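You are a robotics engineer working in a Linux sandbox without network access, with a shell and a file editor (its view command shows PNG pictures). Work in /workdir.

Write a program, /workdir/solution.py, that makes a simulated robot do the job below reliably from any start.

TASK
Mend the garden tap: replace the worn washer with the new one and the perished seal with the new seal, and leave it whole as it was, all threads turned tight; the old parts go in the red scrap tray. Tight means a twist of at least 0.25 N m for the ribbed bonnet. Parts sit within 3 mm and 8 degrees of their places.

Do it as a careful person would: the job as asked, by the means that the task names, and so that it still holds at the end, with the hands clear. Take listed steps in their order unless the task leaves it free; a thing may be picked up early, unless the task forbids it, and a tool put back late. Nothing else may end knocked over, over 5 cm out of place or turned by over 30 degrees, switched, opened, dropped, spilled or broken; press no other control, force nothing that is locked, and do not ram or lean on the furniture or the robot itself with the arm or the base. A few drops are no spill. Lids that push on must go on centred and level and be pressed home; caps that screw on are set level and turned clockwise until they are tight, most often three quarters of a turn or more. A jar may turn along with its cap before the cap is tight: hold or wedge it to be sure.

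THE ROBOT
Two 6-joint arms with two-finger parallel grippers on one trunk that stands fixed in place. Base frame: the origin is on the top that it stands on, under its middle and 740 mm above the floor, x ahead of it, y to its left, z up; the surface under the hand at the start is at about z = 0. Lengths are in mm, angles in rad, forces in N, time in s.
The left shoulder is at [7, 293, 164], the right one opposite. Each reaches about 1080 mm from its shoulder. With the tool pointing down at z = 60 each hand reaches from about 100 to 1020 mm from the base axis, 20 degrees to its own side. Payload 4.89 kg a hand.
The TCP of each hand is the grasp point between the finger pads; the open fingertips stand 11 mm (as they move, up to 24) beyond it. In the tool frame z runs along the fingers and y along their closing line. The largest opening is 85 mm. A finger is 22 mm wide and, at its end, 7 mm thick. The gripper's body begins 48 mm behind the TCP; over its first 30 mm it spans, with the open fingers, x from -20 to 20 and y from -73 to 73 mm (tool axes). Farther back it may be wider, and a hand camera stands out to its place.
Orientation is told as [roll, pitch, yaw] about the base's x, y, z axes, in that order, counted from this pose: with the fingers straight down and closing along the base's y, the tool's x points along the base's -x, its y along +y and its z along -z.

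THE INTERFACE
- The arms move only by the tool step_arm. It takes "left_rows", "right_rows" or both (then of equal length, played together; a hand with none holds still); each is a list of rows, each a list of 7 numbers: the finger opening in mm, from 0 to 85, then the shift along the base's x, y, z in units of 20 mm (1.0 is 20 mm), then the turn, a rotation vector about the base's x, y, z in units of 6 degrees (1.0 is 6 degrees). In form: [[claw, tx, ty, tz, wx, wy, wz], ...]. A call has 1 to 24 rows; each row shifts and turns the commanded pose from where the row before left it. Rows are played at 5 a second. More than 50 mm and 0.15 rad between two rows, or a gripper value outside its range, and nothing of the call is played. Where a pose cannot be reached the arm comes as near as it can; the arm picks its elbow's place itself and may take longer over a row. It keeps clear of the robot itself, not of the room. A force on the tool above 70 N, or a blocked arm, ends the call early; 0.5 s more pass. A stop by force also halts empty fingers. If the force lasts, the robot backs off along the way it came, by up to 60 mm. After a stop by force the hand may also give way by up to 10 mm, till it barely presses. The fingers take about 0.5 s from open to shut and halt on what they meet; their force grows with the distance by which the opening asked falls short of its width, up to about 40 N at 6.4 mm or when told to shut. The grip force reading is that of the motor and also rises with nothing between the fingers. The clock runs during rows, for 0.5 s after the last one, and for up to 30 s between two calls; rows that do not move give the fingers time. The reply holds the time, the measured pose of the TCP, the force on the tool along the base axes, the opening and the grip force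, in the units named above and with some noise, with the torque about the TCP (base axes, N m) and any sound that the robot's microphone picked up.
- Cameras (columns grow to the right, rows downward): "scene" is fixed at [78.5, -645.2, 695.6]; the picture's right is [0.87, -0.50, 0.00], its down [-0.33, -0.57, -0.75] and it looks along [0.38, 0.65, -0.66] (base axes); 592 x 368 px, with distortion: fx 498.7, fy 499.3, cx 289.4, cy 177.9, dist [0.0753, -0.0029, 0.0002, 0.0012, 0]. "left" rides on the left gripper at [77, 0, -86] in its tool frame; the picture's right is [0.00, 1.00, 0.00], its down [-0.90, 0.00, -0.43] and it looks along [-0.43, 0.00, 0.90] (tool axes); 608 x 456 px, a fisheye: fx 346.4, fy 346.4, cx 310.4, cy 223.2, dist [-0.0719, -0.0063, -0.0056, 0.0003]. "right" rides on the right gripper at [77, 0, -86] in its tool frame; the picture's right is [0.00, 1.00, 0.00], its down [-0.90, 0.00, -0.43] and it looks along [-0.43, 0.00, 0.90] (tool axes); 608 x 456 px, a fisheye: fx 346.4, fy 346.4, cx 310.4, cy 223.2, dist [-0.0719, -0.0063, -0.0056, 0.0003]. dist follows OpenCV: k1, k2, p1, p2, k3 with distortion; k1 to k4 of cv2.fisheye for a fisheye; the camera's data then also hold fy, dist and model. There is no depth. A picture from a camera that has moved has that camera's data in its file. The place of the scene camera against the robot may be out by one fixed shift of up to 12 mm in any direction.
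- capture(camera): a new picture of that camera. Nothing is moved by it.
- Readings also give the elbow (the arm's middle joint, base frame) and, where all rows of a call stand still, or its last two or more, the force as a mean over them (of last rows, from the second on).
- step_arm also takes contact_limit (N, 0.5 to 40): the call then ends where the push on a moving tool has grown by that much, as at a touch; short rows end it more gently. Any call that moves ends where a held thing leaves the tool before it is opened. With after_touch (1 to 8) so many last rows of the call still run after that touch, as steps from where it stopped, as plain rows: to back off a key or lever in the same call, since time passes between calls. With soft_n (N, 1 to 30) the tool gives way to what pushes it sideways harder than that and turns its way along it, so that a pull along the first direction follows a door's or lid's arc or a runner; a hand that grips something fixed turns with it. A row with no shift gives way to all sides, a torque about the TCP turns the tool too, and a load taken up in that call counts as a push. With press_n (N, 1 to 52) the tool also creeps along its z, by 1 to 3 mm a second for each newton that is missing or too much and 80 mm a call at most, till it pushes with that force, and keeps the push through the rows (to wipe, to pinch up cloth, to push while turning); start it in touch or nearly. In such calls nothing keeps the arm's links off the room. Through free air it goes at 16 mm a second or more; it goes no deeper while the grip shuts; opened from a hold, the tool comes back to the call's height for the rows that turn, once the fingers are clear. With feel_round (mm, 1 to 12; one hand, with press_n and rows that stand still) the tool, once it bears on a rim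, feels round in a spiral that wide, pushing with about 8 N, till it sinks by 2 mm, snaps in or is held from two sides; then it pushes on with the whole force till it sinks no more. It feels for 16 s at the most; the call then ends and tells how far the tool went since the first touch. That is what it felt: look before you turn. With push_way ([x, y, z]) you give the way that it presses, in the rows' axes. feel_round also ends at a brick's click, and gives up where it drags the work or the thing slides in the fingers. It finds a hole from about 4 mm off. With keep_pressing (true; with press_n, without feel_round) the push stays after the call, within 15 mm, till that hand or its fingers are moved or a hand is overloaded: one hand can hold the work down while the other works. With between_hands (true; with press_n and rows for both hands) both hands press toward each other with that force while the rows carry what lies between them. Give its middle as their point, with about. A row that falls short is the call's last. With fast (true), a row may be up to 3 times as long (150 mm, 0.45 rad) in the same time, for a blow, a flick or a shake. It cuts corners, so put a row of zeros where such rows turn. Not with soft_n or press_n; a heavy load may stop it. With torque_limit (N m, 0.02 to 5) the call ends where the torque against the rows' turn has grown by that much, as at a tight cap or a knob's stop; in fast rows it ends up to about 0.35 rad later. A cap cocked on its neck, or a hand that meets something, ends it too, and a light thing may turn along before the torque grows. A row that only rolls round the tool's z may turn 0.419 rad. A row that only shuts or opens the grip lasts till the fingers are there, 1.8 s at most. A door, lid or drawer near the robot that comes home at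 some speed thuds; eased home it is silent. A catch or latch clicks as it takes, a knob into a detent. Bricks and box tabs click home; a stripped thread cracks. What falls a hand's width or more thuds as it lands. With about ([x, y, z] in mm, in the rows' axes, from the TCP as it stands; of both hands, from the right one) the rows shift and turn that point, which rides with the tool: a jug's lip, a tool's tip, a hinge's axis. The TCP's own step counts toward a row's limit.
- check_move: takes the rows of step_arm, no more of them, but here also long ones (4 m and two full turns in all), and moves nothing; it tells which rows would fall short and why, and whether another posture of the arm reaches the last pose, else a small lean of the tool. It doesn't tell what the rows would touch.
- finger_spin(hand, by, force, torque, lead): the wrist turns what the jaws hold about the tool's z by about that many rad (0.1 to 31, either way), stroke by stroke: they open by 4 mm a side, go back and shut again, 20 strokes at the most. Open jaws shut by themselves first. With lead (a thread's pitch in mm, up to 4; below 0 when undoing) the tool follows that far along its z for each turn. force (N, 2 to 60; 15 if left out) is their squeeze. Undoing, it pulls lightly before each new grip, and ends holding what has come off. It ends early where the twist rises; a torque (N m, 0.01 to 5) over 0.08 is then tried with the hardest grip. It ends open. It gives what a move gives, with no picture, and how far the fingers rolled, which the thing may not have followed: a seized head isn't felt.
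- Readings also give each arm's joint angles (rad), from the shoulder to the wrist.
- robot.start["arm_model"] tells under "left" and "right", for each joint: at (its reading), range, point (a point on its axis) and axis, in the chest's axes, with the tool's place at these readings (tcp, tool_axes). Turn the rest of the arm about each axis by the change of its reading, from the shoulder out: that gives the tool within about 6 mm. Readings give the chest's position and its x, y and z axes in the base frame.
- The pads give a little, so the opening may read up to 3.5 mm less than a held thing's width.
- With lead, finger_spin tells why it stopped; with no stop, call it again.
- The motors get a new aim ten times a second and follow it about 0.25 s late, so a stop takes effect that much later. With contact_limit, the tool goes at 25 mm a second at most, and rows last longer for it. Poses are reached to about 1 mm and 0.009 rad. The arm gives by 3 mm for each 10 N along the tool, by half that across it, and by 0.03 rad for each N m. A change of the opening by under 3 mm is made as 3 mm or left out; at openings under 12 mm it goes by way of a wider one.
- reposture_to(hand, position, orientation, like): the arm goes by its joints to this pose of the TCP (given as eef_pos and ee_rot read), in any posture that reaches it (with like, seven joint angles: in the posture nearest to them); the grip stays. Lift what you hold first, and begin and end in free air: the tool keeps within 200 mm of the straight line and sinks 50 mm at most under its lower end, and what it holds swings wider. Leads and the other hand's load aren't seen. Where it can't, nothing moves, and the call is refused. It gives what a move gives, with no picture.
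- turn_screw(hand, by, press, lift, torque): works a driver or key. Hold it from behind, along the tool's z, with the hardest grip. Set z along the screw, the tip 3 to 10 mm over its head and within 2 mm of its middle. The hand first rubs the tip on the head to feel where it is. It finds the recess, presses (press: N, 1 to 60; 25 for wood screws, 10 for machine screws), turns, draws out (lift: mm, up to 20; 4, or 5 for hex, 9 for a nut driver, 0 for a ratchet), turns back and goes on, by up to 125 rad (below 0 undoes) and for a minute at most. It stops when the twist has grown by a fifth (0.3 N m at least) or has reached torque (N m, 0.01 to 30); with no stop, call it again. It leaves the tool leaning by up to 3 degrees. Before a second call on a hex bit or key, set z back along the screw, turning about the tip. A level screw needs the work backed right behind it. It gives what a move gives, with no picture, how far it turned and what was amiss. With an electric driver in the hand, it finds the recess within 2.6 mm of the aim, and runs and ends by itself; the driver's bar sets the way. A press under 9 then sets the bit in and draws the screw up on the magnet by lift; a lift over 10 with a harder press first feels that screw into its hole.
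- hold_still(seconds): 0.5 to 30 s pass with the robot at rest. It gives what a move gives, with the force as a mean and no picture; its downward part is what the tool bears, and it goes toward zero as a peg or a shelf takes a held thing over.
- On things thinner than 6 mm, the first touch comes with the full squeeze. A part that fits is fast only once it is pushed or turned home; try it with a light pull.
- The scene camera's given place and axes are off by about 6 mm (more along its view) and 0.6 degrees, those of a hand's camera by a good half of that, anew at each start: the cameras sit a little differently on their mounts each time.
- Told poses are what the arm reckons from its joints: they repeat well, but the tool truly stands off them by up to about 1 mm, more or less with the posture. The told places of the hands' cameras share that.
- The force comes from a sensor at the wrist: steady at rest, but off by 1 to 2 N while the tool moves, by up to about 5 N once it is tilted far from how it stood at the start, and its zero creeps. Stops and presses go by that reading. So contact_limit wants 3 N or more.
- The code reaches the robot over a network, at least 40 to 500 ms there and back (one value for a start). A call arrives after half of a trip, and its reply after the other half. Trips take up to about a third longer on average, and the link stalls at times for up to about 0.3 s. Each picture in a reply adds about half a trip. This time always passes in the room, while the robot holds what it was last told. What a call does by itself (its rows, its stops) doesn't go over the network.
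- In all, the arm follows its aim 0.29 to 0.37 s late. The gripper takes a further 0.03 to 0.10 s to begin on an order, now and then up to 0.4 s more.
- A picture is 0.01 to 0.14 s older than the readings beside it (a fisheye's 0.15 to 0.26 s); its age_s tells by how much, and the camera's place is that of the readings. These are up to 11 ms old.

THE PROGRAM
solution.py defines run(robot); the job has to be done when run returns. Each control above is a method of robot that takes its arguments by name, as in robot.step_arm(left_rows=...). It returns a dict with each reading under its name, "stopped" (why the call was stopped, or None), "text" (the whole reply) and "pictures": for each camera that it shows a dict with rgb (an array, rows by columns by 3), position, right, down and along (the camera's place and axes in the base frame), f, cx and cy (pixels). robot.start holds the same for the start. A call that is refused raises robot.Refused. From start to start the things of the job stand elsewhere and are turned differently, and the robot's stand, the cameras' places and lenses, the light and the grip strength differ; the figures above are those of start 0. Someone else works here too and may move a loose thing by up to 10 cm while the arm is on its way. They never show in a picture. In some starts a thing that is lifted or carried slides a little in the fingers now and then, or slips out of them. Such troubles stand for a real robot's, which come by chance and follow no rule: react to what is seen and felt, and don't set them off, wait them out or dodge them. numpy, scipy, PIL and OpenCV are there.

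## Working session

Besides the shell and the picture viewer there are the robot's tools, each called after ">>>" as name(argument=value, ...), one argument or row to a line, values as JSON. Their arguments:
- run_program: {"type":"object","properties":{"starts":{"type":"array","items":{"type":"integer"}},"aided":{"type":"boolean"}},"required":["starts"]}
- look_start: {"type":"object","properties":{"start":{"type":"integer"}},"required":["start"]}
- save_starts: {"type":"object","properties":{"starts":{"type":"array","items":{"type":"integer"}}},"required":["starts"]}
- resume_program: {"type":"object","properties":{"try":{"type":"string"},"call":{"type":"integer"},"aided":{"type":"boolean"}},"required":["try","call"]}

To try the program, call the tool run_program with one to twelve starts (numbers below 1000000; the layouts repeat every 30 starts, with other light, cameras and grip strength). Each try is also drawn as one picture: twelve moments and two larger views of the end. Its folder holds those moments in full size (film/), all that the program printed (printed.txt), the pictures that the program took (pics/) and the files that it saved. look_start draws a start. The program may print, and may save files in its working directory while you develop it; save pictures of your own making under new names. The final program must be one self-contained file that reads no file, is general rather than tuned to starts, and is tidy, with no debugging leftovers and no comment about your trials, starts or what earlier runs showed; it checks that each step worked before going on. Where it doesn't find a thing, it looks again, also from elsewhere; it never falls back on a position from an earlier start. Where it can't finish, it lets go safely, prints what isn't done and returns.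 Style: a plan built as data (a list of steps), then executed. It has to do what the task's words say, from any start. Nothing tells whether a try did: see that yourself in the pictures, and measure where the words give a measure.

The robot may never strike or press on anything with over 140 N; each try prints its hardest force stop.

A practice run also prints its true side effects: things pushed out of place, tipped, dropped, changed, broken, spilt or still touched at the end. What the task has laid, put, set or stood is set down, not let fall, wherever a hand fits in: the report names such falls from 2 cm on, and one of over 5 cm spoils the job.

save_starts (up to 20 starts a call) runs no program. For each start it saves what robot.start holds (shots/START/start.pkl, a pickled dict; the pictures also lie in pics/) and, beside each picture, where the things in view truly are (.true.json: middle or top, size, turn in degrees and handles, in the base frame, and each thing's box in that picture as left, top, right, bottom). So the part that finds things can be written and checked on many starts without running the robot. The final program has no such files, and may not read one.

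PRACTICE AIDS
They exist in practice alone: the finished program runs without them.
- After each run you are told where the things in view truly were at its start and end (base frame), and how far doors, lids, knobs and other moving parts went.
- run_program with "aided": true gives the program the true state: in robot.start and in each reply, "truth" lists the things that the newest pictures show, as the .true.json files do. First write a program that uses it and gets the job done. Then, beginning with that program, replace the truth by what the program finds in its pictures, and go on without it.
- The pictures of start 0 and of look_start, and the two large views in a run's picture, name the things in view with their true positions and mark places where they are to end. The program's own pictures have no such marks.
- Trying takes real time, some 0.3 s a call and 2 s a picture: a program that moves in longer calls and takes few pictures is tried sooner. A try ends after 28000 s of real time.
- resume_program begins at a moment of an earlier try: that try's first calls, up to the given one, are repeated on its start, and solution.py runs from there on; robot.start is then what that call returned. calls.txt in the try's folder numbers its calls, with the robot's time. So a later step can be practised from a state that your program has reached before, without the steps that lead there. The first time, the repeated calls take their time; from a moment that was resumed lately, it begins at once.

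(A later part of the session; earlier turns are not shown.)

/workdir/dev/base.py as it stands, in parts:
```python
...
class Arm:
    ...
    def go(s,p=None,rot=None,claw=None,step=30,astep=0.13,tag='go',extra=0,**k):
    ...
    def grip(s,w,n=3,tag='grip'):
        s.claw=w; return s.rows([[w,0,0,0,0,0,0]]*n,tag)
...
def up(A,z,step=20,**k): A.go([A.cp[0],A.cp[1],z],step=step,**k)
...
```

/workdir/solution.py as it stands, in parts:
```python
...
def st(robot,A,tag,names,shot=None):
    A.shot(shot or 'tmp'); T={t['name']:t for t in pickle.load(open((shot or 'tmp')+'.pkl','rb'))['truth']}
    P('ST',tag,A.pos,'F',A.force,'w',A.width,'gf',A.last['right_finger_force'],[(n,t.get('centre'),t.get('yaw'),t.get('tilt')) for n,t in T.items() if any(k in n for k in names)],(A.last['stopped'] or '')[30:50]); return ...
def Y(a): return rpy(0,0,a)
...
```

>>> run_program(
  starts=[0,27],
  aided=true,
)

```text
start 0: the program ran to its end; ended at 219 s after 111 calls; force stops 0; side effects: none; picture: runs/020_start0/film.png
truly, at the start (base frame, mm): new washer middle [427.0, -39.0, 16.0], turned 81.0 degrees; new seal middle [307.0, -209.0, 21.0], turned -127.0 degrees; ribbed bonnet middle [268.0, -50.0, 110.0], turned -90.0 degrees; blue handwheel middle [268.0, -50.0, 152.0], turned -90.0 degrees; perished seal middle [268.0, -50.0, 90.0], turned -90.0 degrees; tap scrap top [288.0, 200.0, 4.0], turned -90.0 degrees; garden tap leaflet middle [560.0, -97.0, 133.0], turned -92.0 degrees; red scrap tray middle [288.0, 200.0, 11.0], turned -90.0 degrees; single bobbin block middle [307.0, -209.0, 11.0], turned -127.0 degrees
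truly, at the end (base frame, mm): new washer middle [427.0, -39.0, 16.0], turned 81.0 degrees; new seal middle [307.0, -209.0, 21.0], turned -127.0 degrees; brass spindle middle [300.0, 110.0, 30.0], turned 0.0 degrees; ribbed bonnet middle [368.0, 129.0, 19.0], turned 138.0 degrees; blue handwheel middle [367.0, 60.0, 11.0], turned 0.0 degrees; worn washer middle [268.0, -50.0, 104.0], turned -90.0 degrees; perished seal middle [268.0, -50.0, 90.0], turned -90.0 degrees; tap scrap top [288.0, 200.0, 4.0], turned -90.0 degrees; single bobbin block middle [307.0, -209.0, 11.0], turned -127.0 degrees; red scrap tray middle [288.0, 200.0, 11.0], turned -90.0 degrees; garden tap leaflet middle [560.0, -97.0, 133.0], turned -92.0 degrees

start 27: the program ran to its end; ended at 232 s after 110 calls; force stops 0; side effects: none; picture: runs/020_start27/film.png
truly, at the start (base frame, mm): new washer middle [356.0, -76.0, 16.0], turned -112.0 degrees; new seal middle [309.0, -214.0, 21.0], turned -123.0 degrees; ribbed bonnet middle [268.0, -50.0, 110.0], turned -90.0 degrees; blue handwheel middle [268.0, -50.0, 152.0], turned -90.0 degrees; perished seal middle [268.0, -50.0, 90.0], turned -90.0 degrees; tap scrap top [288.0, 200.0, 4.0], turned -90.0 degrees; garden tap leaflet middle [574.0, 0.0, 133.0], turned -85.0 degrees; single bobbin block middle [309.0, -214.0, 11.0], turned -123.0 degrees
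truly, at the end (base frame, mm): new washer middle [356.0, -76.0, 16.0], turned -112.0 degrees; new seal middle [309.0, -214.0, 21.0], turned -123.0 degrees; brass spindle middle [301.0, 109.0, 30.0], turned 1.0 degrees; ribbed bonnet middle [369.0, 129.0, 19.0], turned 137.0 degrees; blue handwheel middle [369.0, 60.0, 11.0], turned 0.0 degrees; worn washer middle [268.0, -50.0, 104.0], turned -90.0 degrees; perished seal middle [268.0, -50.0, 90.0], turned -90.0 degrees; tap scrap top [288.0, 200.0, 4.0], turned -90.0 degrees; single bobbin block middle [309.0, -214.0, 11.0], turned -123.0 degrees; red scrap tray middle [288.0, 200.0, 11.0], turned -90.0 degrees; garden tap leaflet middle [574.0, 0.0, 133.0], turned -85.0 degrees
```

```bash
cd /workdir; for f in runs/020*/log.txt; do echo $f; grep -h ^ST $f| sed 's/\.0\([],]\)/\1/g'; done; tail -2 runs/020_start0/calls.txt | cut -c1-100;  tail -1 runs/020_start27/calls.txt | cut -c1-100
```

```text
runs/020_start0/log.txt
ST open [267.8 -48.3 162.9] [ 0.8  0.7 -0.3]
ST light [267.9 -48.6 163.1] [-0.1 -0.2  2.3] 40.9
ST shut [267.9 -48.6 163.2] [-0.2  0.3  0. ] 40.2
ST open [266.8 -50.8 162.7] [ 0.1  0.4 -0.5]
ST light [267.  -50.7 163. ] [ 0.5 -0.2  2.2] 40.2
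ST shut [267.1 -50.6 163. ] [ 0.3 -0.5  2.5] 40.2
ST 64.1]
ST parked [368.8  60.2  31.9]
ST stroke [267.6 -50.1 119. ] [-1.1  4.4 -3.5] [-0.02  0.02 -0.03]
ST stroke [267.3 -50.  119.8] [-1.2  3.3 -5. ] [ 0.04  0.04 -0.04]
ST stroke [267.7 -50.  121.6] [ 1.6  2.7 -4.7] [ 0.02 -0.01 -0.03]
ST stroke [267.5 -50.  123.3] [-1.4  5.4 -3.4] [-0.05 -0.14 -0.04]
ST pull [267.5 -50.  123.3] [  3.6   5.7 -12.4]
ST stroke [267.2 -50.4 125.1] [-0.7  0.6 -1.4] [-0.04 -0.08 -0.01]
ST pull [267.3 -50.6 128.9] [ 0.  -0.3 -1.8]
ST parked [369.4 128.8  24.3]
ST parked [300.5 109.8  55.6]
ST stripped [268.3 -50.  159.8] F [-0.7 -0.2 -0.6] w 48.3 gf 0.0 [('new washer', [427, -39, 16], 81, 0), ('new seal', [307, -209, 21], -127, 0), ('brass spindle', [300, 110, 30], 0, 0), ('ribbed bonnet', [368, 129, 19], 138, 0), ('blue handwheel', [367, 60, 11], 0, 0), ('worn washer', [268, -50, 104], -90, 0), ('perished seal', [268, -50, 90], -90, 0)] 
ST yaw0 w36.4 [268.1 -50.9 104.2] F [  1.7   1.  -11.2] w 36.4 gf 11.6 [('perished seal', [268, -50, 90], -90, 0)] 
ST yaw0.13 w37.4 [268.1 -50.7 104.1] F [ 1.3  2.  -8.4] w 37.4 gf 19.3 [('perished seal', [268, -50, 90], -90, 0)] 
ST yaw0.26 w38.1 [268.2 -50.6 104.1] F [  1.7   1.9 -12.3] w 38.1 gf 19.8 [('perished seal', [268, -50, 90], -90, 0)] 
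ST yaw0.39 w37.4 [268.3 -50.7 104. ] F [  1.6   2.  -12.4] w 37.4 gf 19.9 [('perished seal', [268, -50, 90], -90, 0)] 
runs/020_start27/log.txt
ST open [268.1 -47.9 163.4] [ 0.2  0.3 -0.2]
ST light [268.3 -48.3 163.5] [-0.8 -2.7  0.5] 40.8
ST shut [268.1 -48.5 163.5] [-0.3 -1.1 -0.1] 40.8
ST open [267.2 -50.4 163. ] [-0.4  0.1  0.3]
ST light [267.1 -50.4 163.2] [-0.2  0.   0.2] 40.4
ST shut [267.1 -50.4 163.2] [0.1 0.1 0.2] 40.4
ST 64.1]
ST parked [369.4  60.   23. ]
ST stroke [267.7 -50.  118.8] [-3.1 -0.4 -0.6] [ 0.26  0.02 -0.03]
ST stroke [268. -50. 120.] [ 1.3  2.7 -4.8] [-0.01  0.03 -0.04]
ST stroke [267.5 -50.3 121.5] [-2.7  1.6 -2.7] [-0.04 -0.07 -0.04]
ST stroke [267.8 -50.1 122.6] [ 0.9  2.9 -4.8] [ 0.01 -0.07 -0.05]
ST stroke [267.7 -50.4 124.8] [-2.9  1.2 -0.7] [ 0.02 -0.01 -0.02]
ST pull [267.6 -50.2 129.3] [-0.2 -0.4 -1.3]
ST parked [369.7 129.3  24.4]
ST parked [301.  109.7  55.4]
ST stripped [268.3 -49.5 160.2] F [ 0.1 -0.4 -0.1] w 48.4 gf 0.1 [('new washer', [356, -76, 16], -112, 0), ('new seal', [309, -214, 21], -123, 0), ('brass spindle', [301, 109, 30], 1, 0), ('ribbed bonnet', [369, 129, 19], 137, 0), ('blue handwheel', [369, 60, 11], 0, 0), ('worn washer', [268, -50, 104], -90, 0), ('perished seal', [268, -50, 90], -90, 0)] 
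ST yaw0 w36.4 [268.1 -50.5 103.9] F [ 1.1 -2.6 -8.2] w 36.4 gf 13.5 [('perished seal', [268, -50, 90], -90, 0)] 
ST yaw0.13 w37.6 [268.2 -49.4 104.1] F [ -0.3   4.  -10.6] w 37.6 gf 17.5 [('perished seal', [268, -50, 90], -90, 0)] 
ST yaw0.26 w38.0 [268.2 -49.6 104. ] F [-0.8  0.2 -6.7] w 38.0 gf 20.9 [('perished seal', [268, -50, 90], -90, 0)] 
ST yaw0.39 w37.6 [268.3 -50.1 103.9] F [  2.3   2.1 -11.6] w 37.6 gf 17.7 [('perished seal', [268, -50, 90], -90, 0)] 
110 217.8 s step_arm
111 218.2 s capture
110 231.7 s capture
```

```bash
cd /workdir; ls; ls dev runs; cat dev/base.py; cat dev/m1.py
```

```text
dev
pics
runs
shots
solution.py
start0
v
dev:
base.py
crop.py
e1.py
e10.py
e11.py
e12.py
e13.py
e14.py
e15.py
e2.py
e3.py
e4.py
e5.py
e6.py
e7.py
e8.py
e9.py
m1.py
mont.py

runs:
003_start0
004_start0
005_start0
006_start0
007_start0
008_start0
009_start0
010_start0
011_start0
012_start1
012_start12
012_start14
012_start18
012_start22
012_start4
013_start1
013_start12
013_start14
013_start18
013_start22
013_start4
014_start1
014_start12
014_start14
014_start18
014_start22
014_start4
015_start1
015_start12
015_start14
015_start18
015_start22
015_start4
016_start1
016_start12
016_start14
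016_start18
016_start22
016_start4
017_start1
017_start12
017_start14
017_start18
017_start22
017_start4
018_start1
018_start12
018_start22
018_start4
019_start0
020_start0
020_start27
import numpy as np, cv2, pickle, os, time
from scipy.spatial.transform import Rotation as Rot
np.set_printoptions(suppress=True,precision=3,linewidth=200)
R0=np.diag([-1.,1.,-1.])
def rpy(r,p,y): return Rot.from_euler('xyz',[r,p,y])
LOG=open('log.txt','a',buffering=1)
def P(*a): print(*a,file=LOG)
class Arm:
    def __init__(s,robot,side):
        s.r=robot; s.side=side; s.upd(robot.start); s.claw=85 if s.width>80 else 0
        s.cp=s.pos.copy(); s.cr=s.rot
    def upd(s,d):
        s.last=d; s.pos=np.array(d[s.side+'_eef_pos']); s.rot=Rot.from_euler('xyz',d[s.side+'_ee_rot'])
        s.width=d[s.side+'_width']; s.force=np.array(d[s.side+'_wrist_force']); s.torque=np.array(d[s.side+'_torque'])
    def log(s,tag=''):
        d=s.last
        P(tag,'t',d['time'],s.pos,'F',s.force,'Tz',s.torque[2],'w',s.width,'gf',d[s.side+'_finger_force'],(d['stopped'] or '')[:60])
        ex=[l for l in d['text'].split('\n') if not l.startswith(('left_','right_','time','chest')) and 'allow a turn' not in l]
        ex=[l for l in ex if not l.startswith('stopped')]
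        if ex: P('     ',ex)
    def rows(s,rows,tag='',**k):
        d=s.r.step_arm(**{s.side+'_rows':[[float(x) for x in r] for r in rows]},**k); s.upd(d); s.log(tag); return d
    def go(s,p=None,rot=None,claw=None,step=30,astep=0.13,tag='go',extra=0,**k):
        if claw is not None: s.claw=claw
        p=s.cp if p is None else np.array(p,float); rot=s.cr if rot is None else rot
        dp=p-s.cp; dr=(rot*s.cr.inv()).as_rotvec()
        n=max(1,int(np.ceil(max(np.linalg.norm(dp)/step,np.linalg.norm(dr)/astep))))
        rows=[[s.claw,*(dp/n/20),*(dr/n/np.radians(6))]]*n+[[s.claw,0,0,0,0,0,0]]*extra
        while rows:
            d=s.rows(rows[:24],tag,**k); rows=rows[24:]
            if d['stopped']: 
                s.sync(); return d
        s.cp=p; s.cr=rot
        return d
    def sync(s): s.cp=s.pos.copy(); s.cr=s.rot
    def grip(s,w,n=3,tag='grip'):
        s.claw=w; return s.rows([[w,0,0,0,0,0,0]]*n,tag)
    def shot(s,name,cam=None):
        cam=cam or s.side
        d=s.r.capture(camera=cam); p=d['pictures'][cam]
        pickle.dump({'pic':p,'truth':d.get('truth'),'pos':s.pos,'rot':s.rot.as_matrix(),'width':s.width},open(name+'.pkl','wb'))
        cv2.imwrite(name+'.png',p['rgb'][...,::-1]); return p
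def truth(d): return {t['name']:t for t in d.get('truth',[])}
def tr(robot,names=None,cam='scene'):
    T=truth(robot.capture(camera=cam))
    P('   TRUTH',[(n,t.get('centre'),t.get('yaw'),t.get('tilt'),t.get('foot_top_z')) for n,t in T.items() if (names is None or any(k in n for k in names))]); return T
def spin(A,**k):
    d=A.r.finger_spin(hand=A.side,**k); A.upd(d); A.log('spin'); A.sync(); print({k:v for k,v in d.items() if not k.startswith(('left','right','chest','text','truth','pictures'))}); return d
def roll(A,ang,dz=0,step=0.4,tag='roll',extra=0,**k):
    n=int(np.ceil(abs(ang)/step)); 
    if dz: n=int(np.ceil(abs(ang)/min(step,0.14))) if k.pop('slow',False) else n
    rows=[[A.claw,0,0,dz/n/20,0,0,ang/n/np.radians(6)]]*n+[[A.claw,0,0,0,0,0,0]]*extra
    while rows:
        d=A.rows(rows[:24],tag,**k); rows=rows[24:]
        if d['stopped']: A.sync(); return d
    A.cp=A.cp+[0,0,dz]; A.cr=rpy(0,0,ang)*A.cr
    return d
def fine(A,p,n=3):
    p=np.array(p,float); A.go(p)
    for i in range(n):
        e=p-A.pos
        if np.abs(e[:2]).max()<0.25: break
        A.go(A.cp+[e[0],e[1],0],tag='fine')
def down(A,z,step=2,lim=3,tag='down'):
    A.go([A.cp[0],A.cp[1],z],step=step,contact_limit=lim,tag=tag)
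def up(A,z,step=20,**k): A.go([A.cp[0],A.cp[1],z],step=step,**k)
def side(A,name):
    A.go([230,-50,200],rpy(0,-0.8,0),claw=85); A.go([240,-50,120]); A.shot(name); A.go([230,-50,200])
def st(robot,A,tag,names,shot=None):
    A.shot(shot or 'tmp'); T={t['name']:t for t in pickle.load(open((shot or 'tmp')+'.pkl','rb'))['truth']}
    P('ST',tag,A.pos,'F',A.force,'w',A.width,'gf',A.last['right_finger_force'],[(n,t.get('centre'),t.get('yaw'),t.get('tilt')) for n,t in T.items() if any(k in n for k in names)],(A.last['stopped'] or '')[30:50]); return T
def Y(a): return rpy(0,0,a)
def turn_to(A,yaw0,yaw1,**k): return roll(A,yaw1-yaw0,**k)
def park(robot,A,p,z,open_,zt=250):
    up(A,zt,30); A.go([p[0],p[1],zt],Y(0),step=40); up(A,z+8,30); down(A,z-8,1.5); P('ST parked',A.pos); A.grip(open_,2); up(A,230,40)
def run(robot):
    T=truth(robot.start); c=np.array(T['blue handwheel']['centre'][:2])
    A=Arm(robot,'right'); L=Arm(robot,'left')
    L.go([L.pos[0],L.pos[1],650],step=45)
    A.go([c[0],c[1],330],step=45); 
    for i,(yaw,off) in enumerate([(0,(0,2)),(-1.57,(-1,0))]):
        A.go([c[0]+off[0],c[1]+off[1],205],Y(yaw),claw=60); up(A,163); A.grip(60,3); P('ST open',A.pos,A.force); A.grip(38,4);P('ST light',A.pos,A.force,A.width); A.grip(0,4); P('ST shut',A.pos,A.force,A.width); A.grip(60,2)
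    A.go([c[0],c[1],163]); A.grip(0); up(A,178,3); P('ST',A.last['text'][-80:])
    park(robot,A,(370,60),23,60)
    A.go([c[0],c[1],230],Y(-1.57),claw=55,step=40); up(A,117,30); roll(A,-0.4)
    z=117
    for i in range(6):
        A.grip(0,1); up(A,z+1.5); roll(A,5.2,dz=5.2*0.318,extra=2); z+=5.2*0.318; P('ST stroke',A.pos,A.force,A.torque)
        if i>=3 and A.force[2]>-3.5:
            d=A.go(A.cp+[0,0,4],extra=2); P('ST pull',A.pos,A.force)
            if A.force[2]>-5: break
        A.grip(50,1); up(A,z); roll(A,-5.2)
    up(A,190,10); up(A,215); roll(A,-3.23); park(robot,A,(370,130),25.7,55)
    A.go([c[0],c[1],230],Y(-1.57),claw=30,step=40); up(A,150,30); A.grip(0); up(A,190,10)
    park(robot,A,(300,110),55,30)
    A.go([c[0],c[1],230],Y(-1.57),claw=48,step=40); up(A,160,30)
    st(robot,A,'stripped',['seal','washer','spindle','bonnet','wheel'],'stripped')
    for k,yo in enumerate((0,0.13,0.26,0.39)):
        A.go([c[0],c[1],A.cp[2]],Y(-1.57+yo)); up(A,104); A.grip(40,2); A.grip(34,3); w=A.width; A.go(A.cp+[0,0,3],extra=2); st(robot,A,f'yaw{yo} w{w}',['perish']); up(A,104); A.grip(48,2)
    up(A,160); A.shot('end')
```

```bash
cd /workdir; cat dev/e14.py; cat dev/mont.py dev/crop.py; cat shots/0/pics/*right*.true.json | head -150
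```

```text
def st(robot,A,tag,shot=None):
    if shot:
        A.shot(shot); T={t['name']:t for t in pickle.load(open(shot+'.pkl','rb'))['truth']}
    else: T=truth(robot.capture(camera='right'))
    r=T.get('new seal',{}); b=T.get('single bobbin block',{})
    P('ST',tag,A.pos[2],'F',A.force[2],'w',A.width,'gf',A.last['right_finger_force'],'ring',r.get('centre'),r.get('tilt'),'blk',b.get('centre'),'wa',T.get('new washer',{}).get('centre'),(A.last['stopped'] or '')[30:50]); return r
def run(robot):
    T=truth(robot.start); c=np.array(T['new seal']['centre']); w=np.array(T['new washer']['centre'])
    k0={431:0,355:1,387:2,381:3}[int(c[0])]
    A=Arm(robot,'right'); A.claw=25
    A.go([w[0],w[1],330],step=45); A.go([w[0],w[1],70],step=45); A.go([w[0],w[1],44]); A.grip(0); up(A,190,40); A.go([c[0],c[1],190],step=40); A.go([c[0],c[1],70],step=40); down(A,60,1); A.grip(20,2)
    A.grip(46,1); A.go([c[0],c[1],[40,37,40,37][k0]]); A.grip(40,2); A.grip([0,0,33.5,33.5][k0]); st(robot,A,'grip','g')
    z=A.cp[2]
    for i,dz in enumerate((3,6,12,22,30,38,48)):
        up(A,z+dz,3); r=st(robot,A,dz,f'u{i}')
    if r['centre'][2]<40: return
    for i,dz in enumerate((30,16)):
        up(A,z+dz,3); r=st(robot,A,dz,f'd{i}')
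    A.grip(34); st(robot,A,'open')
import sys,cv2,numpy as np
# usage: mont.py out cols scale rot files...
out,cols,sc,rot=sys.argv[1],int(sys.argv[2]),float(sys.argv[3]),int(sys.argv[4])
ims=[]
for f in sys.argv[5:]:
    im=cv2.imread(f)
    if im is None: print('missing',f); continue
    if rot: im=im[::-1,::-1].copy()
    im=cv2.resize(im,None,fx=sc,fy=sc,interpolation=cv2.INTER_CUBIC if sc>1 else cv2.INTER_AREA)
    cv2.putText(im,f.split('/')[-1][:-4],(5,18),0,0.6,(0,255,255),2); ims.append(im)
H=max(i.shape[0] for i in ims);W=max(i.shape[1] for i in ims)
ims=[cv2.copyMakeBorder(i,0,H-i.shape[0],0,W-i.shape[1],0) for i in ims]
while len(ims)%cols: ims.append(np.zeros_like(ims[0]))
cv2.imwrite(out,np.vstack([np.hstack(ims[i:i+cols]) for i in range(0,len(ims),cols)]))
import sys,cv2,numpy as np
# crop.py out cols scale x0 y0 x1 y1 files (coords in the 180-turned picture)
out,cols,sc=sys.argv[1],int(sys.argv[2]),float(sys.argv[3]); x0,y0,x1,y1=map(int,sys.argv[4:8]); ims=[]
for f in sys.argv[8:]:
    im=cv2.imread(f)
    if im is None: print('missing',f); continue
    im=im[::-1,::-1][y0:y1,x0:x1].copy()
    im=(255*(im/255.)**0.7).astype(np.uint8)
    im=cv2.resize(im,None,fx=sc,fy=sc,interpolation=cv2.INTER_CUBIC)
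    cv2.putText(im,f.split('/')[-1][:-4],(5,18),0,0.6,(0,255,255),2); ims.append(im)
while len(ims)%cols: ims.append(np.zeros_like(ims[0]))
cv2.imwrite(out,np.vstack([np.hstack(ims[i:i+cols]) for i in range(0,len(ims),cols)]))
{"time_s": 0.0, "things": [{"name": "new washer", "centre": [427.0, -39.0, 16.0], "size": [19.0, 19.0, 32.0], "yaw": 81.0, "tilt": 0, "foot_top_z": [0.0, 33.0], "box": [446, 75, 465, 90]}, {"name": "new seal", "centre": [307.0, -209.0, 21.0], "size": [37.0, 37.0, 4.0], "yaw": -127.0, "tilt": 0, "foot_top_z": [19.0, 23.0], "box": [325, -21, 356, 4]}, {"name": "ribbed bonnet", "centre": [268.0, -50.0, 110.0], "size": [38.0, 38.0, 37.0], "yaw": -90.0, "tilt": 0, "foot_top_z": [92.0, 129.0], "box": [449, -45, 491, -7]}, {"name": "blue handwheel", "centre": [268.0, -50.0, 152.0], "size": [41.0, 41.0, 22.0], "yaw": -90.0, "tilt": 0, "foot_top_z": [140.0, 163.0], "box": [459, -59, 517, -8]}, {"name": "perished seal", "centre": [268.0, -50.0, 90.0], "size": [37.0, 37.0, 4.0], "yaw": -90.0, "tilt": 0, "foot_top_z": [88.0, 92.0], "box": [451, -38, 475, -12]}, {"name": "tap scrap", "top": [288.0, 200.0, 4.0], "size": [124.0, 84.0], "yaw": -90.0}, {"name": "garden tap leaflet", "centre": [560.0, -97.0, 133.0], "size": [420.0, 193.0, 265.0], "yaw": -92.0, "tilt": 0, "foot_top_z": [0.0, 265.0], "box": [238, 94, 600, 319]}, {"name": "red scrap tray", "centre": [288.0, 200.0, 11.0], "size": [130.0, 90.0, 22.0], "yaw": -90.0, "tilt": 0, "foot_top_z": [0.0, 22.0], "box": [520, -5, 602, 79]}, {"name": "single bobbin block", "centre": [307.0, -209.0, 11.0], "size": [60.0, 60.0, 22.0], "yaw": -127.0, "tilt": 0, "foot_top_z": [0.0, 22.0], "box": [309, -31, 373, 22]}]}
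```

```bash
cd /workdir; cat runs/020_start0/log.txt | tail -60 | cut -c1-260; cat runs/020_start0/calls.txt | tail -50
```

```text
ST stroke [267.2 -50.4 125.1] [-0.7  0.6 -1.4] [-0.04 -0.08 -0.01]
go t 122.4 [267.3 -50.6 128.9] F [ 0.  -0.3 -1.8] Tz 0.01 w 38.8 gf 39.7 
ST pull [267.3 -50.6 128.9] [ 0.  -0.3 -1.8]
go t 124.6 [267.4 -50.8 188.5] F [ 0.2  0.6 -2. ] Tz 0.0 w 38.8 gf 39.5 
go t 126.1 [267.  -50.8 213.4] F [ 0.   0.1 -1. ] Tz 0.01 w 38.8 gf 39.4 
roll t 129.0 [267.1 -50.7 213.2] F [ 0.  -0.2 -2.1] Tz 0.01 w 38.8 gf 39.3 
go t 130.5 [267.3 -50.8 248.3] F [-0.2 -0.9 -1.3] Tz 0.0 w 38.8 gf 39.5 
go t 132.7 [369.6 129.2 248.4] F [-0.5 -1.  -1.6] Tz 0.01 w 38.8 gf 40.2 
go t 135.4 [369.5 129.2  32.3] F [ 0.1 -0.1 -1.3] Tz 0.01 w 38.8 gf 39.6 
down t 137.9 [369.4 128.8  24.3] F [-0.6  0.2  0.3] Tz 0.01 w 38.8 gf 39.7 stopped in row 8 (right hand): the force on the tool changed
ST parked [369.4 128.8  24.3]
grip t 139.5 [369.4 128.8  24.3] F [-0.7  0.3  0. ] Tz 0.02 w 55.3 gf 0.1 
go t 141.7 [369.3 129.1 230.6] F [ 0.2 -0.2 -1.6] Tz 0.0 w 55.3 gf 0.1 
go t 145.4 [268.3 -50.7 230. ] F [ 0.1 -0.3 -0.7] Tz 0.01 w 30.1 gf 0.1 
go t 147.0 [268.2 -50.8 149.8] F [-0.1 -0.6 -0.9] Tz 0.01 w 30.1 gf 0.0 
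grip t 149.1 [268.1 -50.9 149.9] F [-0.2 -0.6 -0.4] Tz 0.02 w 12.2 gf 39.7 
go t 150.9 [268.1 -50.6 190.4] F [-0.1 -0.6 -2.4] Tz 0.0 w 12.2 gf 40.1 
go t 152.4 [268.4 -50.4 250.3] F [ 0.5 -0.2 -2.3] Tz -0.01 w 12.2 gf 40.1 
go t 156.0 [300.1 109.7 249.7] F [ 0.  -0.2 -1.3] Tz 0.01 w 12.2 gf 39.7 
go t 158.5 [300.2 109.4  62.9] F [-0.3 -0.5 -0.3] Tz 0.02 w 12.2 gf 39.6 
down t 161.0 [300.5 109.8  55.6] F [-0.3 -0.2 -0.5] Tz 0.02 w 12.2 gf 39.3 stopped in row 8 (right hand): the force on the tool changed
ST parked [300.5 109.8  55.6]
grip t 162.6 [300.4 109.8  55.6] F [-0.5 -0.2 -1. ] Tz 0.02 w 30.4 gf 0.0 
go t 164.7 [300.3 109.9 230.1] F [ 0.1  0.1 -1.4] Tz -0.01 w 30.4 gf 0.0 
go t 168.3 [267.9 -49.8 229.8] F [ 0.  -0.4 -1.3] Tz 0.01 w 48.3 gf 0.0 
go t 170.0 [268.3 -50.  159.8] F [-0.7 -0.2 -0.6] Tz 0.03 w 48.3 gf 0.0 
ST stripped [268.3 -50.  159.8] F [-0.7 -0.2 -0.6] w 48.3 gf 0.0 [('new washer', [427.0, -39.0, 16.0], 81.0, 0), ('new seal', [307.0, -209.0, 21.0], -127.0, 0), ('brass spindle', [300.0, 110.0, 30.0], 0.0, 0), ('ribbed bonnet', [368.0, 129.0, 19.0], 138.0, 0),
go t 171.8 [268.1 -50.2 160. ] F [-0.8 -0.3 -0.1] Tz 0.02 w 48.3 gf 0.0 
go t 173.5 [267.9 -50.9 104.1] F [-0.6 -0.8 -1. ] Tz 0.01 w 48.3 gf 0.0 
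grip t 175.1 [268.  -50.9 104.2] F [-0.8 -0.7 -1. ] Tz 0.01 w 40.2 gf 0.0 
grip t 177.2 [268.1 -50.9 104.2] F [ 0.4  0.  -1. ] Tz -0.06 w 36.4 gf 12.1 
go t 178.8 [268.1 -50.9 104.2] F [  1.7   1.  -11.2] Tz -0.1 w 36.4 gf 11.6 
ST yaw0 w36.4 [268.1 -50.9 104.2] F [  1.7   1.  -11.2] w 36.4 gf 11.6 [('perished seal', [268.0, -50.0, 90.0], -90.0, 0)] 
go t 180.7 [268.1 -50.9 104.3] F [-1.7 -1.3 -1. ] Tz 0.07 w 36.4 gf 11.7 
grip t 182.3 [268.1 -50.9 104.3] F [-0.5 -0.8 -1. ] Tz 0.01 w 48.3 gf 0.0 
go t 183.8 [268.1 -50.9 104.2] F [ 0.  -0.5 -0.4] Tz 0.02 w 48.3 gf 0.1 
go t 185.0 [268.1 -50.9 104.2] F [ 0.  -0.2 -0.7] Tz 0.02 w 48.3 gf 0.0 
grip t 186.7 [268.1 -50.9 104.2] F [ 0.5 -0.7 -0.5] Tz 0.02 w 40.2 gf 0.1 
grip t 188.7 [268.1 -50.7 104.1] F [ 0.4  0.4 -0.6] Tz -0.14 w 37.4 gf 19.5 
go t 190.4 [268.1 -50.7 104.1] F [ 1.3  2.  -8.4] Tz -0.23 w 37.4 gf 19.3 
ST yaw0.13 w37.4 [268.1 -50.7 104.1] F [ 1.3  2.  -8.4] w 37.4 gf 19.3 [('perished seal', [268.0, -50.0, 90.0], -90.0, 0)] 
go t 192.2 [268.1 -50.7 104.1] F [-0.3 -0.4 -0.6] Tz -0.19 w 37.4 gf 19.5 
grip t 193.9 [268.3 -50.6 104.2] F [-0.4  0.  -1. ] Tz 0.02 w 48.3 gf 0.1 
go t 195.1 [268.2 -50.6 104.1] F [ 0.3 -0.1 -0.4] Tz 0.01 w 48.3 gf 0.1 
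go t 196.4 [268.2 -50.6 104.1] F [ 0.4  0.  -0.9] Tz 0.01 w 48.3 gf 0.1 
grip t 198.0 [268.2 -50.6 104.1] F [ 0.2 -0.2 -0.6] Tz 0.01 w 40.2 gf 0.0 
grip t 199.9 [268.2 -50.6 104. ] F [ 1.4  0.4 -0.5] Tz -0.05 w 38.1 gf 20.0 
go t 201.5 [268.2 -50.6 104.1] F [  1.7   1.9 -12.3] Tz -0.13 w 38.1 gf 19.8 
ST yaw0.26 w38.1 [268.2 -50.6 104.1] F [  1.7   1.9 -12.3] w 38.1 gf 19.8 [('perished seal', [268.0, -50.0, 90.0], -90.0, 0)] 
go t 203.4 [268.2 -50.6 104.1] F [-0.4  0.  -0.7] Tz -0.1 w 38.1 gf 20.1 
grip t 205.0 [268.2 -50.6 104. ] F [ 0.3 -0.2 -0.9] Tz 0.01 w 47.6 gf 0.1 
go t 206.3 [268.2 -50.7 104. ] F [-0.3  0.  -0.8] Tz 0.02 w 47.6 gf 0.1 
go t 207.5 [268.2 -50.7 104. ] F [-0.3  0.3 -0.9] Tz 0.02 w 47.6 gf 0.2 
grip t 209.2 [268.2 -50.7 103.9] F [ 0.1  0.3 -0.9] Tz 0.03 w 39.5 gf 0.1 
grip t 211.0 [268.3 -50.7 103.9] F [ 0.9  0.7 -0.7] Tz -0.02 w 37.4 gf 19.6 
go t 212.7 [268.3 -50.7 104. ] F [  1.6   2.  -12.4] Tz -0.06 w 37.4 gf 19.9 
ST yaw0.39 w37.4 [268.3 -50.7 104. ] F [  1.6   2.  -12.4] w 37.4 gf 19.9 [('perished seal', [268.0, -50.0, 90.0], -90.0, 0)] 
go t 214.5 [268.3 -50.7 104.1] F [-1.2 -1.8  0.8] Tz 0.25 w 37.4 gf 20.1 
grip t 216.2 [268.3 -50.7 104.1] F [-0.1 -0.3 -1. ] Tz 0.01 w 48.3 gf 0.1 
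go t 217.8 [268.5 -50.6 160.2] F [-0.3 -0.7 -1.2] Tz 0.0 w 48.3 gf 0.0 
62 137.9 s step_arm
63 139.5 s step_arm
64 141.7 s step_arm
65 145.4 s step_arm
66 147.0 s step_arm
67 149.1 s step_arm
68 150.9 s step_arm
69 152.4 s step_arm
70 156.0 s step_arm
71 158.5 s step_arm
72 161.0 s step_arm
73 162.6 s step_arm
74 164.7 s step_arm
75 168.3 s step_arm
76 170.0 s step_arm
77 170.3 s capture
78 171.8 s step_arm
79 173.5 s step_arm
80 175.1 s step_arm
81 177.2 s step_arm
82 178.8 s step_arm
83 179.2 s capture
84 180.7 s step_arm
85 182.3 s step_arm
86 183.8 s step_arm
87 185.0 s step_arm
88 186.7 s step_arm
89 188.7 s step_arm
90 190.4 s step_arm
91 190.8 s capture
92 192.2 s step_arm
93 193.9 s step_arm
94 195.1 s step_arm
95 196.4 s step_arm
96 198.0 s step_arm
97 199.9 s step_arm
98 201.5 s step_arm
99 201.9 s capture
100 203.4 s step_arm
101 205.0 s step_arm
102 206.3 s step_arm
103 207.5 s step_arm
104 209.2 s step_arm
105 211.0 s step_arm
106 212.7 s step_arm
107 213.1 s capture
108 214.5 s step_arm
109 216.2 s step_arm
110 217.8 s step_arm
111 218.2 s capture
```

View /workdir/runs/020_start0/stripped.png

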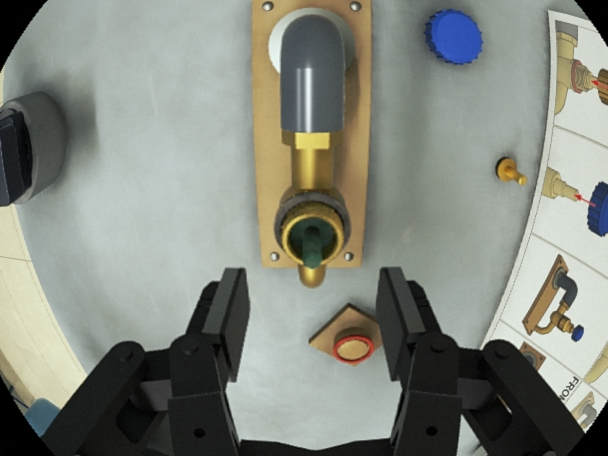

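```bash
cd /workdir; cat > dev/m2.py <<'EOF'
def run(robot):
    A=Arm(robot,'right'); A.claw=48; c=np.array([268.,-50.])
    first=A.last['time']
    A.go([c[0],c[1],160],Y(-1.57))
    up(A,102); A.grip(42,2); A.grip(34.5,3); st(robot,A,'grip',['perish'],'g')
    z=102
    for i,dz in enumerate((3,5,7,9,12)):
        up(A,z+dz,1.5); st(robot,A,dz,['perish','worn'],f'a{i}')
    A.grip(0,3); st(robot,A,'full',['perish','worn'],'f')
    for i,dz in enumerate((18,26,32,38,46)):
        up(A,z+dz,3); T=st(robot,A,dz,['perish','worn'],f'b{i}')
    up(A,200); st(robot,A,'top',['perish','worn'],'top')
EOF
cat dev/base.py dev/m2.py > solution.py
```

```text
(no output)
```

>>> resume_program(
  try="020_start0",
  call=111,
  aided=true,
)

```text
start 0: the program crashed; ended at 219 s after 0 calls; force stops 0; side effects: none; picture: runs/021_start0/film.png
truly, at the start (base frame, mm): new washer middle [427.0, -39.0, 16.0], turned 81.0 degrees; new seal middle [307.0, -209.0, 21.0], turned -127.0 degrees; ribbed bonnet middle [268.0, -50.0, 110.0], turned -90.0 degrees; blue handwheel middle [268.0, -50.0, 152.0], turned -90.0 degrees; perished seal middle [268.0, -50.0, 90.0], turned -90.0 degrees; tap scrap top [288.0, 200.0, 4.0], turned -90.0 degrees; garden tap leaflet middle [560.0, -97.0, 133.0], turned -92.0 degrees; red scrap tray middle [288.0, 200.0, 11.0], turned -90.0 degrees; single bobbin block middle [307.0, -209.0, 11.0], turned -127.0 degrees
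truly, at the end (base frame, mm): new washer middle [427.0, -39.0, 16.0], turned 81.0 degrees; new seal middle [307.0, -209.0, 21.0], turned -127.0 degrees; brass spindle middle [300.0, 110.0, 30.0], turned 0.0 degrees; ribbed bonnet middle [368.0, 129.0, 19.0], turned 138.0 degrees; blue handwheel middle [367.0, 60.0, 11.0], turned 0.0 degrees; worn washer middle [268.0, -50.0, 104.0], turned -90.0 degrees; perished seal middle [268.0, -50.0, 90.0], turned -90.0 degrees; tap scrap top [288.0, 200.0, 4.0], turned -90.0 degrees; single bobbin block middle [307.0, -209.0, 11.0], turned -127.0 degrees; red scrap tray middle [288.0, 200.0, 11.0], turned -90.0 degrees; garden tap leaflet middle [560.0, -97.0, 133.0], turned -92.0 degrees
Traceback (most recent call last):
  File "solution.py", line 72, in run
    A.go([c[0],c[1],160],Y(-1.57))
                         ^
NameError: name 'Y' is not defined
```

```bash
cd /workdir; sed -n 1,9p dev/m1.py | grep -v '^def run' >> dev/base.py; tail -9 dev/base.py; cat dev/base.py dev/m2.py > solution.py; python -c "import ast;ast.parse(open('solution.py').read())"
```

```text
    A.go([230,-50,200],rpy(0,-0.8,0),claw=85); A.go([240,-50,120]); A.shot(name); A.go([230,-50,200])
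def st(robot,A,tag,names,shot=None):
    A.shot(shot or 'tmp'); T={t['name']:t for t in pickle.load(open((shot or 'tmp')+'.pkl','rb'))['truth']}
    P('ST',tag,A.pos,'F',A.force,'w',A.width,'gf',A.last['right_finger_force'],[(n,t.get('centre'),t.get('yaw'),t.get('tilt')) for n,t in T.items() if any(k in n for k in names)],(A.last['stopped'] or '')[30:50]); return T
def Y(a): return rpy(0,0,a)
def turn_to(A,yaw0,yaw1,**k): return roll(A,yaw1-yaw0,**k)
def park(robot,A,p,z,open_,zt=250):
    up(A,zt,30); A.go([p[0],p[1],zt],Y(0),step=40); up(A,z+8,30); down(A,z-8,1.5); P('ST parked',A.pos); A.grip(open_,2); up(A,230,40)
    T=truth(robot.start); c=np.array(T['blue handwheel']['centre'][:2])
```

```bash
cd /workdir; sed -i '$ d' dev/base.py; tail -2 dev/base.py; cat dev/base.py dev/m2.py > solution.py; python -c "import ast;ast.parse(open('solution.py').read())"
```

```text
def park(robot,A,p,z,open_,zt=250):
    up(A,zt,30); A.go([p[0],p[1],zt],Y(0),step=40); up(A,z+8,30); down(A,z-8,1.5); P('ST parked',A.pos); A.grip(open_,2); up(A,230,40)
```

>>> resume_program(
  try="020_start0",
  call=111,
  aided=true,
)

```text
start 0: the program ran to its end; ended at 255 s after 29 calls; force stops 0; side effects: none; picture: runs/022_start0/film.png
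truly, at the start (base frame, mm): new washer middle [427.0, -39.0, 16.0], turned 81.0 degrees; new seal middle [307.0, -209.0, 21.0], turned -127.0 degrees; ribbed bonnet middle [268.0, -50.0, 110.0], turned -90.0 degrees; blue handwheel middle [268.0, -50.0, 152.0], turned -90.0 degrees; perished seal middle [268.0, -50.0, 90.0], turned -90.0 degrees; tap scrap top [288.0, 200.0, 4.0], turned -90.0 degrees; garden tap leaflet middle [560.0, -97.0, 133.0], turned -92.0 degrees; red scrap tray middle [288.0, 200.0, 11.0], turned -90.0 degrees; single bobbin block middle [307.0, -209.0, 11.0], turned -127.0 degrees
truly, at the end (base frame, mm): new washer middle [427.0, -39.0, 16.0], turned 81.0 degrees; new seal middle [307.0, -209.0, 21.0], turned -127.0 degrees; brass spindle middle [300.0, 110.0, 30.0], turned 0.0 degrees; ribbed bonnet middle [368.0, 129.0, 19.0], turned 138.0 degrees; blue handwheel middle [367.0, 60.0, 11.0], turned 0.0 degrees; worn washer middle [268.0, -50.0, 104.0], turned -90.0 degrees; perished seal middle [270.0, -50.0, 98.0], turned -96.0 degrees; tap scrap top [288.0, 200.0, 4.0], turned -90.0 degrees; single bobbin block middle [307.0, -209.0, 11.0], turned -127.0 degrees; garden tap leaflet middle [560.0, -97.0, 133.0], turned -92.0 degrees; red scrap tray middle [288.0, 200.0, 11.0], turned -90.0 degrees
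```

```bash
cd /workdir; grep ST runs/022*/log.txt | cut -c1-250
```

```text
ST grip [268.1 -49.9 101.6] F [ 0.5 -0.2  0.1] w 36.4 gf 12.2 [('perished seal', [268.0, -50.0, 90.0], -90.0, 0)] 
ST 3 [268.1 -49.9 101.6] F [ 1.8  1.  -6.4] w 36.4 gf 11.7 [('worn washer', [268.0, -50.0, 104.0], -90.0, 0), ('perished seal', [268.0, -50.0, 90.0], -90.0, 0)] 
ST 5 [268.1 -49.9 101.7] F [  1.4   1.2 -13.9] w 36.4 gf 11.4 [('worn washer', [268.0, -50.0, 104.0], -90.0, 0), ('perished seal', [268.0, -50.0, 90.0], -90.0, 0)] 
ST 7 [268.1 -49.8 102.6] F [  0.3   1.  -18.4] w 36.4 gf 16.3 [('worn washer', [268.0, -50.0, 104.0], -90.0, 0), ('perished seal', [268.0, -50.0, 90.0], -90.0, 0)] 
ST 9 [268.2 -50.1 104.2] F [  1.3   0.6 -24.2] w 36.4 gf 19.7 [('worn washer', [268.0, -50.0, 104.0], -90.0, 0), ('perished seal', [268.0, -50.0, 90.0], -90.0, 0)] 
ST 12 [268.3 -50.1 107.1] F [  0.7  -0.3 -23.2] w 36.8 gf 19.5 [('worn washer', [268.0, -50.0, 104.0], -90.0, 0), ('perished seal', [268.0, -50.0, 90.0], -90.0, 0)] 
ST full [268.3 -50.4 107.7] F [  0.3  -1.  -20. ] w 36.8 gf 39.8 [('worn washer', [268.0, -50.0, 104.0], -90.0, 0), ('perished seal', [268.0, -50.0, 90.0], -90.0, 0)] 
ST 18 [268.3 -50.4 107.8] F [  4.6   3.3 -37.7] w 36.8 gf 38.9 [('worn washer', [268.0, -50.0, 104.0], -90.0, 0), ('perished seal', [268.0, -50.0, 90.0], -90.0, 0)] 
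ST 26 [268.2 -50.2 108.6] F [  9.1   7.8 -57.1] w 36.8 gf 39.4 [('worn washer', [268.0, -50.0, 104.0], -90.0, 0), ('perished seal', [268.0, -50.0, 93.0], -90.0, 1)] 
ST 32 [268.1 -49.4 133.7] F [-0.3 -0.7 -1. ] w 36.4 gf 36.4 [('worn washer', [268.0, -50.0, 104.0], -90.0, 0), ('perished seal', [268.0, -49.0, 115.0], -90.0, 1)] 
ST 38 [268.1 -49.4 139.5] F [-0.4 -0.8 -1.4] w 36.0 gf 39.3 [('worn washer', [268.0, -50.0, 104.0], -90.0, 0), ('perished seal', [268.0, -49.0, 120.0], -90.0, 1)] 
ST 46 [267.8 -49.7 147.9] F [ 0.1 -0.3 -0.5] w 0.0 gf 32.3 [('worn washer', [268.0, -50.0, 104.0], -90.0, 0), ('perished seal', [270.0, -50.0, 99.0], -93.0, 29)]  the held thing left
ST top [267.7 -49.7 200.2] F [-0.1 -1.  -2. ] w 0.0 gf 32.2 [('worn washer', [268.0, -50.0, 104.0], -90.0, 0), ('perished seal', [270.0, -50.0, 98.0], -96.0, 27)] 
```

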